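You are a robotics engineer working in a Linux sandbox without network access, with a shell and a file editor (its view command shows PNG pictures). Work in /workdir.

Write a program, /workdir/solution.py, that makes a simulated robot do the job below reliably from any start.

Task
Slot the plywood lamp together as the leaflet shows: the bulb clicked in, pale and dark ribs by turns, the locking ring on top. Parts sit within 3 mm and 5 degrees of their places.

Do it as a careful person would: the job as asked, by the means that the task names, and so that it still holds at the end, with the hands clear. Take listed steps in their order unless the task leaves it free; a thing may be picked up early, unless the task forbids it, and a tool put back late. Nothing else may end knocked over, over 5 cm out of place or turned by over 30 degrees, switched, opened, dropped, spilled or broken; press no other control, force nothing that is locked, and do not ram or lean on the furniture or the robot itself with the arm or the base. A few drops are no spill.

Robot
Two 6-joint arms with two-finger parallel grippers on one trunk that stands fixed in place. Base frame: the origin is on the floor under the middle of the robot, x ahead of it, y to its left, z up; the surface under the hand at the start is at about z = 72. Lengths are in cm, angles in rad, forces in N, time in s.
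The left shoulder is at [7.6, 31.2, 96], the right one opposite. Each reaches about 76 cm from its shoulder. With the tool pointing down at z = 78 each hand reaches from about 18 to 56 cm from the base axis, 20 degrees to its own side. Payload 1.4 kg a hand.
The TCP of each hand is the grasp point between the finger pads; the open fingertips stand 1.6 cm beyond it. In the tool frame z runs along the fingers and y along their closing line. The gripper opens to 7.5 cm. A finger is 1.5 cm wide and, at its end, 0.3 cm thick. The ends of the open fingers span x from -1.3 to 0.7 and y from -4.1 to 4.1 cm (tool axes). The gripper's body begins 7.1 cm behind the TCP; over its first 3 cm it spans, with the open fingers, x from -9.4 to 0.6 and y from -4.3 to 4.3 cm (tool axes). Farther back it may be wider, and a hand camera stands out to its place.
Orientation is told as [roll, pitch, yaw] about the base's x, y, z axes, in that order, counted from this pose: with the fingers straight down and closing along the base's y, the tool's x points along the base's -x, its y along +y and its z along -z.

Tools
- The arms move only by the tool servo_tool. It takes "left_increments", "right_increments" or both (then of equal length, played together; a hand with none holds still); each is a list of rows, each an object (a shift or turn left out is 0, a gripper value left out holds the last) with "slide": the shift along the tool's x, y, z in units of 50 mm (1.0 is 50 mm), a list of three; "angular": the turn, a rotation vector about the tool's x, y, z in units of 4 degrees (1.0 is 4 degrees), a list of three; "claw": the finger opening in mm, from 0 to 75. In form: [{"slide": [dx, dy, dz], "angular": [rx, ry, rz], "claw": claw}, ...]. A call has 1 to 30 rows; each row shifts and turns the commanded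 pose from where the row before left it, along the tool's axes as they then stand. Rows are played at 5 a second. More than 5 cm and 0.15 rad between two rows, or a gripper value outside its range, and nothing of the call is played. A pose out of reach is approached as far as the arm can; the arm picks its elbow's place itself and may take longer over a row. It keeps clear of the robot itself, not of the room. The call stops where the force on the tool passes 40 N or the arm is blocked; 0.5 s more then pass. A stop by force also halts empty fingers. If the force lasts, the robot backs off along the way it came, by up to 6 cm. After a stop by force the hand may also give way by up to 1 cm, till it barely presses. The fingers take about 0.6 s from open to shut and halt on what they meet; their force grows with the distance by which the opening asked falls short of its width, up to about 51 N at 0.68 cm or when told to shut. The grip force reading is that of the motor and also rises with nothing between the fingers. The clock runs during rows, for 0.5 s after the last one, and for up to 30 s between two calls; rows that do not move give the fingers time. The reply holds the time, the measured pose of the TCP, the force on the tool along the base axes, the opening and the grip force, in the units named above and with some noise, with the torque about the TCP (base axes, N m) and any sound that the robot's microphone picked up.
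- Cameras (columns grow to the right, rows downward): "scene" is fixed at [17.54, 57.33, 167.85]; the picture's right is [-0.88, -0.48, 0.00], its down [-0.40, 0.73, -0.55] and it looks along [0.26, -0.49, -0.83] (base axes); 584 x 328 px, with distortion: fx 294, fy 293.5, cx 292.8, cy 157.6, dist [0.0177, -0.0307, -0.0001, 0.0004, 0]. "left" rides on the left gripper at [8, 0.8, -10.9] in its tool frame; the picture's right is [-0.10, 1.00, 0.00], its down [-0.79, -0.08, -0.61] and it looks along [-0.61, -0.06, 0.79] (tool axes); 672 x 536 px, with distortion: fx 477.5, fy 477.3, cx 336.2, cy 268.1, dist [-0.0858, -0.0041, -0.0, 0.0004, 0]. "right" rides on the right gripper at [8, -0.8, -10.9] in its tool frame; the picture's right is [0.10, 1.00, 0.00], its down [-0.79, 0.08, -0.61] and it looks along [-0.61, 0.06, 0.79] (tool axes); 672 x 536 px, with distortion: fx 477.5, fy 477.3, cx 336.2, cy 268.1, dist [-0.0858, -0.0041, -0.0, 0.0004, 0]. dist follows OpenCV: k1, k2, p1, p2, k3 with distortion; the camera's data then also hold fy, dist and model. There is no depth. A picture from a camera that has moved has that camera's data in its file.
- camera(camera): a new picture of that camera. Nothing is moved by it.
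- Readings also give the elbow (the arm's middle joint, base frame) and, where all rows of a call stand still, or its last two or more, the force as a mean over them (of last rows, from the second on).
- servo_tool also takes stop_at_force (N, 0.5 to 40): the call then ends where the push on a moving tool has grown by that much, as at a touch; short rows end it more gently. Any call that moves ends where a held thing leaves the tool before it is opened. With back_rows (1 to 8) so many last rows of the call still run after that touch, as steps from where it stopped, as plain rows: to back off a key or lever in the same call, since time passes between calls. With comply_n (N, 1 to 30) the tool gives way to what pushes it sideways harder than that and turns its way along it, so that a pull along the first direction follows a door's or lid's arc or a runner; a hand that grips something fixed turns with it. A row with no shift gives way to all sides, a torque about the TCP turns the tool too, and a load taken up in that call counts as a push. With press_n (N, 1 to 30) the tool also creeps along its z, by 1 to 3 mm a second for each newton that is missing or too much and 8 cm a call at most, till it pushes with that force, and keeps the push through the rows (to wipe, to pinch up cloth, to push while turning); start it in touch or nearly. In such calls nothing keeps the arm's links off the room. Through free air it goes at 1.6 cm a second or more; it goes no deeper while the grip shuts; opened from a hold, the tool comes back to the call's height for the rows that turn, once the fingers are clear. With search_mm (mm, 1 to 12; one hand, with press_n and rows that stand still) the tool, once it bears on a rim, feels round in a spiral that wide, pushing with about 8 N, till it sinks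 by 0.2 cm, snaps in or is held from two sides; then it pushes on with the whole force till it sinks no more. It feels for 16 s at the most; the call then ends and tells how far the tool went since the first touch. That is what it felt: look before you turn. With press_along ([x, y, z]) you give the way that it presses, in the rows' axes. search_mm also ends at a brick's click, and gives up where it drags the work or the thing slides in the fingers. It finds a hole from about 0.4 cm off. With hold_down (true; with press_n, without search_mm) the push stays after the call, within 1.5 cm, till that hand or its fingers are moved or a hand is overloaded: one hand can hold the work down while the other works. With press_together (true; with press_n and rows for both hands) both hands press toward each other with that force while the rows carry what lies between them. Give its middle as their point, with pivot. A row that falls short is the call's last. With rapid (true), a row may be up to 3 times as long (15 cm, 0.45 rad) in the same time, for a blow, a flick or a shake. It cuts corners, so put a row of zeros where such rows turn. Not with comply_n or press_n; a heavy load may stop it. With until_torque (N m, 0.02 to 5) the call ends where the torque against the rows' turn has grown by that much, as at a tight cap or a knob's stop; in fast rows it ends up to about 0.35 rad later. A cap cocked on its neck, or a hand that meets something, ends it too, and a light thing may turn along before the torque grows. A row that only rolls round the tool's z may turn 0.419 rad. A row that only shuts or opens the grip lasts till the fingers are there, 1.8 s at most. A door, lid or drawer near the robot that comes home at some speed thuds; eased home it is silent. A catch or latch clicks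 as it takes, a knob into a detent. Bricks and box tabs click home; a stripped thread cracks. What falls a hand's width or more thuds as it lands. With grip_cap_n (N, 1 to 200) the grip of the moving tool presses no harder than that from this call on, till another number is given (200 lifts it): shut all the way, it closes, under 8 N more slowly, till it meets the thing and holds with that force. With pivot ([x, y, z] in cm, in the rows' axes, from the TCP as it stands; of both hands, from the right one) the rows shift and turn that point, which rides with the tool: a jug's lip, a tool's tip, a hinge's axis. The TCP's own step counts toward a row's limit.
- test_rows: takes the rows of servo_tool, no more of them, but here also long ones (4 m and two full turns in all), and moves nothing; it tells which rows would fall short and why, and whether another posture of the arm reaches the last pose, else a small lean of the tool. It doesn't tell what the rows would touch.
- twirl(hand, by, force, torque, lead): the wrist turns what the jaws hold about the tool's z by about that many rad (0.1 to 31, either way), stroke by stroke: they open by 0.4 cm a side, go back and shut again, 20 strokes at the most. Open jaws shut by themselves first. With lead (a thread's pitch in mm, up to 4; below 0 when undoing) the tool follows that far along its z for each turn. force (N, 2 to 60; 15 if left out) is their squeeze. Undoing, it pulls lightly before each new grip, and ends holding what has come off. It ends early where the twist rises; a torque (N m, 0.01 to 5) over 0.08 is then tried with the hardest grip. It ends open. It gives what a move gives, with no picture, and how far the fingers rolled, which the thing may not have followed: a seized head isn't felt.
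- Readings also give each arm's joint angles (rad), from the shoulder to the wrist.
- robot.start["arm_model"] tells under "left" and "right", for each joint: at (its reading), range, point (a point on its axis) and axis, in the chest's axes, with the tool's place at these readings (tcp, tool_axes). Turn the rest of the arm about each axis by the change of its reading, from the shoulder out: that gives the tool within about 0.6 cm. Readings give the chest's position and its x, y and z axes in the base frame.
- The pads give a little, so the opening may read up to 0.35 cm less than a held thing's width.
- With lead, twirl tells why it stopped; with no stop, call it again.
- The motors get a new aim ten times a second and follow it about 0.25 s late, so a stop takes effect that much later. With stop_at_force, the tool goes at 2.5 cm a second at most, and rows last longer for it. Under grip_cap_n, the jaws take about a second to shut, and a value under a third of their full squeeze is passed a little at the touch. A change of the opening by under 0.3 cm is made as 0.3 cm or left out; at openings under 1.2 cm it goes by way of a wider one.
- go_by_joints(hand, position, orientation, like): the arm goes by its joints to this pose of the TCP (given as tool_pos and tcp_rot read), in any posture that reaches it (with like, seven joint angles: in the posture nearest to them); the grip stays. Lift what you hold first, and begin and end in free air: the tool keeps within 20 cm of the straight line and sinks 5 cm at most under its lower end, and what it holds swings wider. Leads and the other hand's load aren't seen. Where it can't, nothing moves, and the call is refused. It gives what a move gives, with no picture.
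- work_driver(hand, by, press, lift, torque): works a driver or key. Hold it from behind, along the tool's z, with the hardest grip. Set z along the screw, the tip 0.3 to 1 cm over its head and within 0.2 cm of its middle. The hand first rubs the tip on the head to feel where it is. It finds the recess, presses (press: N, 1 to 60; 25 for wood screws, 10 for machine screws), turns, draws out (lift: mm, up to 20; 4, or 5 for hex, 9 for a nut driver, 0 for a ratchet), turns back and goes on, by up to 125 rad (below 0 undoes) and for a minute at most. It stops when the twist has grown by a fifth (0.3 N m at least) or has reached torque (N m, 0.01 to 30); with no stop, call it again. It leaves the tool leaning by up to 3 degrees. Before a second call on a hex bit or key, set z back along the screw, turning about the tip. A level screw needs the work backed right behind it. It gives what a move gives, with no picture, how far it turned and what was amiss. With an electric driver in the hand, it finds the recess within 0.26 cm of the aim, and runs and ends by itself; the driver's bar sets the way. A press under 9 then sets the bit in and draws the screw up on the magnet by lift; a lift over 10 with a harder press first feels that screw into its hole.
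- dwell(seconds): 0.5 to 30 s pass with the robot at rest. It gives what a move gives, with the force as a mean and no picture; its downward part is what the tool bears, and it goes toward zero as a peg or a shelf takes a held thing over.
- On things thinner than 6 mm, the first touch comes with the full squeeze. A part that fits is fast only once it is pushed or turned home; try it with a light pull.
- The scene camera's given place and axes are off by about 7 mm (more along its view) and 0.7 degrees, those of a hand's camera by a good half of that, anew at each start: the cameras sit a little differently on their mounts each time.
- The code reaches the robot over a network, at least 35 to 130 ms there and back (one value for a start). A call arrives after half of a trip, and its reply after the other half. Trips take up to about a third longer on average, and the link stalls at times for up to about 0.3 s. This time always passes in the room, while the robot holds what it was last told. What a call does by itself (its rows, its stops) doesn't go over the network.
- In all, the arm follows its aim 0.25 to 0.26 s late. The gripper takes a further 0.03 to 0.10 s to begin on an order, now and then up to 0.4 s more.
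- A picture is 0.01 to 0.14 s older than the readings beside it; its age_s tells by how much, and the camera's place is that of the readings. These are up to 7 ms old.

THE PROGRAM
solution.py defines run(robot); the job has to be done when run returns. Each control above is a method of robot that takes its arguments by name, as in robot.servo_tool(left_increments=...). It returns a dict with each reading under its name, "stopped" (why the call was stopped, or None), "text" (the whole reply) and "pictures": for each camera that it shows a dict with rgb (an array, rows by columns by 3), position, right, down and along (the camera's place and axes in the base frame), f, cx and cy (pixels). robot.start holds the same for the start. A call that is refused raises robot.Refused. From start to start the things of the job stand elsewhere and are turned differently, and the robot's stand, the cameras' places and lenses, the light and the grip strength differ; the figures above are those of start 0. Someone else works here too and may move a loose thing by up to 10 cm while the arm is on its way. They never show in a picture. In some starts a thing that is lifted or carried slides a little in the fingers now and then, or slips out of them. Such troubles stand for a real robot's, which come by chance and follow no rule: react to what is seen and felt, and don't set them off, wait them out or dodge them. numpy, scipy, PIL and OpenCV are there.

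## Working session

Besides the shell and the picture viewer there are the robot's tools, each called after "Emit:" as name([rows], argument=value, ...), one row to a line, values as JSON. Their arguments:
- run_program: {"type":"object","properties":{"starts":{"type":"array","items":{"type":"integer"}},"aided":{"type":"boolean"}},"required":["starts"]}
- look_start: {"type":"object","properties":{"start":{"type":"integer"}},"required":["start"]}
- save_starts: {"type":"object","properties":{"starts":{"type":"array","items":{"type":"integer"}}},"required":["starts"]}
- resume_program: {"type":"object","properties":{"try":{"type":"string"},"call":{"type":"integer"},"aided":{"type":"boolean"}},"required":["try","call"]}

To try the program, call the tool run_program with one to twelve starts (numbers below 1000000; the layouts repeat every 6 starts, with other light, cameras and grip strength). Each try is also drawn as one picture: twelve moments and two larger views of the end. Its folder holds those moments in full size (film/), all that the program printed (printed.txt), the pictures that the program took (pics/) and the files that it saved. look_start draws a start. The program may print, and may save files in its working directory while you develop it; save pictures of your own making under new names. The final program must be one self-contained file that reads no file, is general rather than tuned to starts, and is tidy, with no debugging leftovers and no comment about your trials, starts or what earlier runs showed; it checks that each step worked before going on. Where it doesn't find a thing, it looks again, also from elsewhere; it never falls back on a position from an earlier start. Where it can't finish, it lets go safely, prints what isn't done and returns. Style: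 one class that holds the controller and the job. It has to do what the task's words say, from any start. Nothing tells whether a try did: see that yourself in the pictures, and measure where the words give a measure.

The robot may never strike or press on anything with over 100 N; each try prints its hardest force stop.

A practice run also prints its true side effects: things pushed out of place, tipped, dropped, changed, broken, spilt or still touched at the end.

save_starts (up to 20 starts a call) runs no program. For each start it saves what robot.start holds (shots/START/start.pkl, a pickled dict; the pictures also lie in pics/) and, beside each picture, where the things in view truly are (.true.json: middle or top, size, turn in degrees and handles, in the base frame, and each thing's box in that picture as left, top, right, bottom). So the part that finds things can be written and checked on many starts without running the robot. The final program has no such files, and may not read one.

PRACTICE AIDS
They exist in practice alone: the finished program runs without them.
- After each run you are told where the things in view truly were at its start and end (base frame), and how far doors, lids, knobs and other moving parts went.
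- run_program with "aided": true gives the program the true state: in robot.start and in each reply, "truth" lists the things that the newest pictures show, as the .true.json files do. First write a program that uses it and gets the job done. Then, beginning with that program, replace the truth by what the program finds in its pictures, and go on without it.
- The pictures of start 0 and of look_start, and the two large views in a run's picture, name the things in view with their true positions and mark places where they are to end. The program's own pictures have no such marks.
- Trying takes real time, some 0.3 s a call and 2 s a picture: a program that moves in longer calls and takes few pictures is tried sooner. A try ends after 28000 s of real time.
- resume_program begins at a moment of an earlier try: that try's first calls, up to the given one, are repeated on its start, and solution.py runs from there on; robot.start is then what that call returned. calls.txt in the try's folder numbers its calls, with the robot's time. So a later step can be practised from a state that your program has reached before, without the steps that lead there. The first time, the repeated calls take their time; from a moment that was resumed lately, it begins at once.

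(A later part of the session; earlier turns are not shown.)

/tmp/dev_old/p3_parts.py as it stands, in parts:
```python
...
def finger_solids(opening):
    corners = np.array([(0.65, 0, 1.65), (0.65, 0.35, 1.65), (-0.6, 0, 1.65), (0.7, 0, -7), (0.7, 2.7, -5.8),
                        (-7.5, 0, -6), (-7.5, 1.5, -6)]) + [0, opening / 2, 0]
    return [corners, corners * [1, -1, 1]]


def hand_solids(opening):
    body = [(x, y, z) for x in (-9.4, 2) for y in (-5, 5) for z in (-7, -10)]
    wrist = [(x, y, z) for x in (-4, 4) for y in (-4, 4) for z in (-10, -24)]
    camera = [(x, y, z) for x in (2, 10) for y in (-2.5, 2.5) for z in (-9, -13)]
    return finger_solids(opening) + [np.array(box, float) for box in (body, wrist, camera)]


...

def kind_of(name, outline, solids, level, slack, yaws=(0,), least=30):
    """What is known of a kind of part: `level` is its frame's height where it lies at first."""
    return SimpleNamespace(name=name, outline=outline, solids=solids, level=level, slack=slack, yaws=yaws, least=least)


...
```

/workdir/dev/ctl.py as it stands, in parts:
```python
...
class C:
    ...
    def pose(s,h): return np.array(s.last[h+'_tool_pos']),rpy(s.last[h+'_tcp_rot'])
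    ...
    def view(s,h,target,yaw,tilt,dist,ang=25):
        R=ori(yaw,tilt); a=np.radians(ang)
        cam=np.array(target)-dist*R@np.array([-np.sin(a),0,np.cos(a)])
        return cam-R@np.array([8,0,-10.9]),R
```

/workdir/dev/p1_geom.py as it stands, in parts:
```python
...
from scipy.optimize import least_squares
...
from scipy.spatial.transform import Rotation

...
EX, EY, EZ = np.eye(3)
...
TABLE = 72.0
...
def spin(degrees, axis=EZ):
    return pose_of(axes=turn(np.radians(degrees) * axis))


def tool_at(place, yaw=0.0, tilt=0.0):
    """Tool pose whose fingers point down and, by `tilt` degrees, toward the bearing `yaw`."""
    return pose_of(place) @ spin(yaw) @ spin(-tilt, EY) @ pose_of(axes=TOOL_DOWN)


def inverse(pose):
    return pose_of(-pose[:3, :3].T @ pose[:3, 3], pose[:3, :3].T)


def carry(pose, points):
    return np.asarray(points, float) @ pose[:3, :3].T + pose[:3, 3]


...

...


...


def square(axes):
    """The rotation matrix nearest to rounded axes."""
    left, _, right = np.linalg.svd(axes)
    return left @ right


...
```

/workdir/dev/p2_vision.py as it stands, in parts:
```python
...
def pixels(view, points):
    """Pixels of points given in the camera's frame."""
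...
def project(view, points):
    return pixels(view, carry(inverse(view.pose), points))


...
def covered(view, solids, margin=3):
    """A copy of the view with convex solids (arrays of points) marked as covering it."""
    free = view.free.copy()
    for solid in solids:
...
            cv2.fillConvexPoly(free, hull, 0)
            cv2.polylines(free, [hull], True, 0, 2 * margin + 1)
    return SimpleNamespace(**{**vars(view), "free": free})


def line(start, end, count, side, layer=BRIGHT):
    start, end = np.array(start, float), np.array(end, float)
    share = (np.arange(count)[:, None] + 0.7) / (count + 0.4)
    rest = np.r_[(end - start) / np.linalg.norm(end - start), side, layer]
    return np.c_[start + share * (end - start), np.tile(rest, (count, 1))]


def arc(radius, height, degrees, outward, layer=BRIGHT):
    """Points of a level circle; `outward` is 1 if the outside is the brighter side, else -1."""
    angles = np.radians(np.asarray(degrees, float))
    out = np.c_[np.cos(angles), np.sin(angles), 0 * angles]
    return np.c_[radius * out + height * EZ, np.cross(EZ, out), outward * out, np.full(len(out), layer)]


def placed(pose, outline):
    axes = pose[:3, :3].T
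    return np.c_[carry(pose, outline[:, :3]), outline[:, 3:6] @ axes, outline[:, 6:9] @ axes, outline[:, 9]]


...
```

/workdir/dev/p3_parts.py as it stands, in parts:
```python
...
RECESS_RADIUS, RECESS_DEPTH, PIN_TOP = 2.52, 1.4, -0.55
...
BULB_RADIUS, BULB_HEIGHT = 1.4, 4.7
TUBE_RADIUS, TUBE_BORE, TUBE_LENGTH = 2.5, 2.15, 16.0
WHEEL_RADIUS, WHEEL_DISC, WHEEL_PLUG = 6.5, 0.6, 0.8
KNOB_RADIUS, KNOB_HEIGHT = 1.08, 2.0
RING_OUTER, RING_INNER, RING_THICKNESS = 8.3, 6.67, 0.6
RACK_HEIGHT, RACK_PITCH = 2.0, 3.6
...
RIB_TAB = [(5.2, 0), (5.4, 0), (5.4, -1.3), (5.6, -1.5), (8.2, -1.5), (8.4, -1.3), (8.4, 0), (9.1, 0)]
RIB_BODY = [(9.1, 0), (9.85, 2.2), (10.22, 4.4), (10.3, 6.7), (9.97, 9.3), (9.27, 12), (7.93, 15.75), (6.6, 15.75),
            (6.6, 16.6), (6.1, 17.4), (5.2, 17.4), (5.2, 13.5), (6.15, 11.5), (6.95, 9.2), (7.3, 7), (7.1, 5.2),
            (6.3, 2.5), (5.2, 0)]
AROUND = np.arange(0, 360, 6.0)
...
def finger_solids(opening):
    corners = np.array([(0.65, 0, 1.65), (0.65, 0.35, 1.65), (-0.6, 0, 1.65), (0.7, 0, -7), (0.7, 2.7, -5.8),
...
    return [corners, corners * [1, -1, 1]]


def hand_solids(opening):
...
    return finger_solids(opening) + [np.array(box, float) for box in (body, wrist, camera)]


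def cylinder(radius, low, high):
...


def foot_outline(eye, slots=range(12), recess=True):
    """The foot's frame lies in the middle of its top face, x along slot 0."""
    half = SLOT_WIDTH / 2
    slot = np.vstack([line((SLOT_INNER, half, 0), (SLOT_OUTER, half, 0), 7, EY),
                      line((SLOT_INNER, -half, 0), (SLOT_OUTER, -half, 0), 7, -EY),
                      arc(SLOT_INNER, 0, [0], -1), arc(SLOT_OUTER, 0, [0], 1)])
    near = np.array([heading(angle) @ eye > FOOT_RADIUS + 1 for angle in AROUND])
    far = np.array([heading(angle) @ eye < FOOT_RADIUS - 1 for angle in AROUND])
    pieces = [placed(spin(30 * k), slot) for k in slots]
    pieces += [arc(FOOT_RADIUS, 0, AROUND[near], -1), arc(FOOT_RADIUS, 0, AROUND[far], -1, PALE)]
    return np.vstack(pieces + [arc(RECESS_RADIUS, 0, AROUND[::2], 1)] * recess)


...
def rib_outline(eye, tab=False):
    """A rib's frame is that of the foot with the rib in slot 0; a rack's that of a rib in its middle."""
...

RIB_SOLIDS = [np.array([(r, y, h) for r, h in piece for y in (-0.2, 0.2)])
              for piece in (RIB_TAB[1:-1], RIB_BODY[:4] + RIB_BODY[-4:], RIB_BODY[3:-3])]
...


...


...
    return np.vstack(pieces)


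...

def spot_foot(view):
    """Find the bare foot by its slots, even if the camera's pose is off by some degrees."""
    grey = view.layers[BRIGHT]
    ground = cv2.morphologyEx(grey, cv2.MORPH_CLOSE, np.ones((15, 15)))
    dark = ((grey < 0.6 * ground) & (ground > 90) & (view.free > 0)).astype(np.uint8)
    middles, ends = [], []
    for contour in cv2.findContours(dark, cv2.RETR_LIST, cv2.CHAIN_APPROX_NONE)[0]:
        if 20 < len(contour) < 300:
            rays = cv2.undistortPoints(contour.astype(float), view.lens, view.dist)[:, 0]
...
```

```bash
cd /workdir && ls dev
python3 - <<'E'
import re
p='/workdir/dev/p2_vision.py'; s=open(p).read()
s=s.replace('''    for solid in solids:
        hull = cv2.convexHull(np.clip(project(view, solid), -3000, 3000).astype(np.int32))
        cv2.fillConvexPoly(free, hull, 0)
        cv2.polylines(free, [hull], True, 0, 2 * margin + 1)
''','''    for solid in solids:
        points = carry(inverse(view.pose), solid)
        if points[:, 2].min() > 1:
            hull = cv2.convexHull(np.clip(pixels(view, points), -3000, 3000).astype(np.int32))
            cv2.fillConvexPoly(free, hull, 0)
            cv2.polylines(free, [hull], True, 0, 2 * margin + 1)
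''')
open(p,'w').write(s)

p='/workdir/dev/p1_geom.py'; s=open(p).read()
s=s.replace("from scipy.spatial.transform import Rotation","from scipy.spatial import ConvexHull\nfrom scipy.spatial.transform import Rotation")
s=s.replace('''def square(axes):''','''def lean_of(pose):
    """Angle between a pose's z axis and the vertical (degrees)."""
    return np.degrees(np.arccos(np.clip(pose[2, 2], -1, 1)))


def clearance(solids, points):
    """About how far the nearest of the points lies from convex solids (negative: inside)."""
    points = np.c_[points, np.ones(len(points))]
    return min((points @ ConvexHull(solid).equations.T).max(1).min() for solid in solids)


def square(axes):''')
open(p,'w').write(s)

p='/workdir/dev/p3_parts.py'; s=open(p).read()
s=s.replace('''                        (-7.5, 0, -6), (-7.5, 1.5, -6)]) + [0, opening / 2, 0]''','''                        (-8.3, 0, -6), (-8.3, 2.5, -6)]) + [0, opening / 2, 0]''')
a=s.index('    body = [(x, y, z) for x in (-9.4, 2)'); b=s.index('def foot_outline')
s=s[:a]+'''    body = [(x, y, z) for x in (-9.4, 0.8) for y in (-4.5, 4.5) for z in (-7, -10)]
    wrist = [(x, y, z) for x in (-8.5, -0.3) for y in (-4.5, 4.5) for z in (-10, -27)]
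    camera = [(x, y, z) for x in (0, 10.3) for y in (-2.3, 2.3) for z in (-10.3, -13.8)]
    return finger_solids(opening) + [np.array(box, float) for box in (body, wrist, camera)]


def cylinder(radius, low, high):
    heights = np.linspace(low, high, int((high - low) / 2.5) + 2)
    return np.vstack([arc(radius, height, AROUND[::3], 1)[:, :3] for height in heights])


'''+s[b:]
a=s.index('def kind_of('); b=s.index('def spot_foot')
s=s[:a]+'''RIB_SOLIDS = [np.array([(r, y, h) for r, h in piece for y in (-0.2, 0.2)])
              for piece in (RIB_TAB[1:-1], RIB_BODY[:4] + RIB_BODY[-4:], RIB_BODY[3:-3])]
RIB_AREA = cv2.dilate(cv2.fillPoly(np.zeros((220, 120), np.uint8), [np.int32(np.add(RIB_BODY, [0, 2]) * 10)], 1),
                      np.ones((4, 4)))  # in mm, from 2 cm under the foot's top


def in_sight(points, eye, slots, core):
    """Which points (foot's frame) are hidden neither by ribs in `slots` nor by the cylinders of `core`."""
    rays = eye - points + 1e-6
    hidden = np.zeros(len(points), bool)
    for slot in slots:
        axes = spin(30 * slot)[:3, :3]
        starts, ways = points @ axes, rays @ axes
        for side in (-0.25, 0.25):
            share = (side - starts[:, 1]) / ways[:, 1]
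            spots = 10 * (starts + share[:, None] * ways + 2 * EZ)
            across = RIB_AREA[np.clip(spots[:, 2], 0, 219).astype(int), np.clip(spots[:, 0], 0, 119).astype(int)]
            hidden |= (share > 0) & (share < 1) & (across > 0)
    for radius, low, high in core:
        first, last = np.sort(np.clip(([[low], [high]] - points[:, 2]) / rays[:, 2], 0.01, 1), axis=0)
        nearest = np.clip(-(points * rays)[:, :2].sum(1) / (rays[:, :2] ** 2).sum(1), first, last)
        hidden |= (last > first) & (np.hypot(*(points + nearest[:, None] * rays)[:, :2].T) < radius + 0.15)
    return ~hidden


def lamp_outline(eye, slots, core):
    """The foot, and the lower ends of the ribs that stand in it."""
    foot = foot_outline(eye, [slot for slot in range(12) if slot not in slots], recess=len(core) < 2)
    pieces = [foot[in_sight(foot[:, :3], eye, slots, core)]]
    for slot in slots:
        place = spin(30 * slot)
        own_eye = eye @ place[:3, :3]
        side = np.sign(own_eye[1])
        rib = np.vstack([rib_outline(own_eye), line((5.3, 0.2 * side, 0), (9, 0.2 * side, 0), 7, side * EY)])
        rib = placed(place, rib[rib[:, 2] < 4.5])
        pieces.append(rib[in_sight(rib[:, :3], eye, set(slots) - {slot}, core)])
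    return np.vstack(pieces)


# What is known of each kind of part.
#   level: height of its frame where it lies at first; slack, yaws, least: how it is fitted to pictures
#   grip: tool pose in its frame; opening, width: of the fingers before and while they hold it
#   seat: height of its frame above the foot in the lamp; depth: how far it sinks after the first touch
#   tip: its point that touches first; push, home: forces to find the seat and to press it home
BULB = SimpleNamespace(
    name="bulb", outline=bulb_outline, held_outline=bulb_base_outline, solids=[cylinder(BULB_RADIUS, 0, BULB_HEIGHT)],
    level=TABLE, slack=(0.5, 0.5, 0.15, 0.1, 0.1, 0.01), held_slack=(0.15, 0.15, 0.5, 2, 2, 0.01), yaws=(0,), least=25,
    grip=tool_at((0, 0, 3.2), 0, 10), opening=4.5, width=2.7,
    seat=-RECESS_DEPTH, depth=0.85, tip=0 * EZ, push=2.5, home=(5, 10, 15, 20, 25, 30))
TUBE = SimpleNamespace(
    name="tube", outline=tube_outline, held_outline=tube_outline, solids=[cylinder(TUBE_RADIUS, -TUBE_LENGTH, 0)],
    level=TABLE + TUBE_LENGTH, slack=(0.5, 0.5, 0.5, 0.7, 0.7, 0.01), held_slack=(0.5, 0.5, 0.7, 2, 2, 0.01), yaws=(0,), least=30,
    grip=tool_at((0, 0, -4), 0, 45), opening=7.5, width=4.9,
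    seat=TUBE_LENGTH - RECESS_DEPTH, depth=RECESS_DEPTH, tip=-TUBE_LENGTH * EZ, push=2.0, home=(3, 4, 6))
WHEEL = SimpleNamespace(
    name="wheel", outline=wheel_outline, held_outline=wheel_outline,
    solids=[cylinder(WHEEL_RADIUS, -WHEEL_DISC, 0), cylinder(KNOB_RADIUS, 0, KNOB_HEIGHT)],
    level=TABLE + WHEEL_DISC + WHEEL_PLUG, slack=(0.5, 0.5, 0.5, 1, 1, 3), held_slack=(0.5, 0.5, 0.7, 3, 3, 3),
    yaws=range(-12, 13, 6), least=60, grip=tool_at((0, 0, 2.0), 0, 18), opening=4.2, width=2.05,
    seat=TUBE.seat + WHEEL_DISC, depth=WHEEL_PLUG, tip=-(WHEEL_DISC + WHEEL_PLUG) * EZ, push=1.5, home=(3, 4))
RIB = SimpleNamespace(
    name="rib", outline=rib_outline, held_outline=lambda eye: rib_outline(eye, tab=True), solids=RIB_SOLIDS,
    held_slack=(0.5, 0.06, 0.5, 0.4, 3, 0.5), least=45, grip=tool_at((9.4, 0, 6.3), 180, 45), opening=1.6, width=0.35,
    seat=0.0, depth=1.5, tip=np.array([6.9, 0, -1.5]), push=1.5, home=(3, 4, 6))
RING = SimpleNamespace(
    name="ring", outline=ring_outline, held_outline=ring_outline, solids=[cylinder(RING_OUTER, -RING_THICKNESS, 0)],
    level=TABLE + 1.6, slack=(0.5, 0.5, 0.5, 1, 1, 0.01), held_slack=(0.5, 0.5, 0.7, 3, 3, 0.01), yaws=(0,), least=40,
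    grip=tool_at((-0.5, 7.485, 0.45), 0, 22), opening=3.4, width=1.55,
    seat=15.75 + RING_THICKNESS)
RACK = SimpleNamespace(level=TABLE + RACK_HEIGHT, slack=(1, 1, 0.7, 1, 1, 3), least=80)


'''+s[b:]
open(p,'w').write(s)
E
sed -n '/^def ring_outline/,/^def rib_outline/p' dev/p3_parts.py | head -3
```

```text
__pycache__
build.sh
ctl.py
dbg.py
kin.py
lamp.py
meas.py
mont.py
p1_geom.py
p2_vision.py
p3_parts.py
p4_ctl.py
p5_job.py
ribs.py
vis.py
def ring_outline(eye):
    """The ring's frame lies in the middle of its top face."""
    nearness = np.array([heading(angle) @ eye for angle in AROUND])
```

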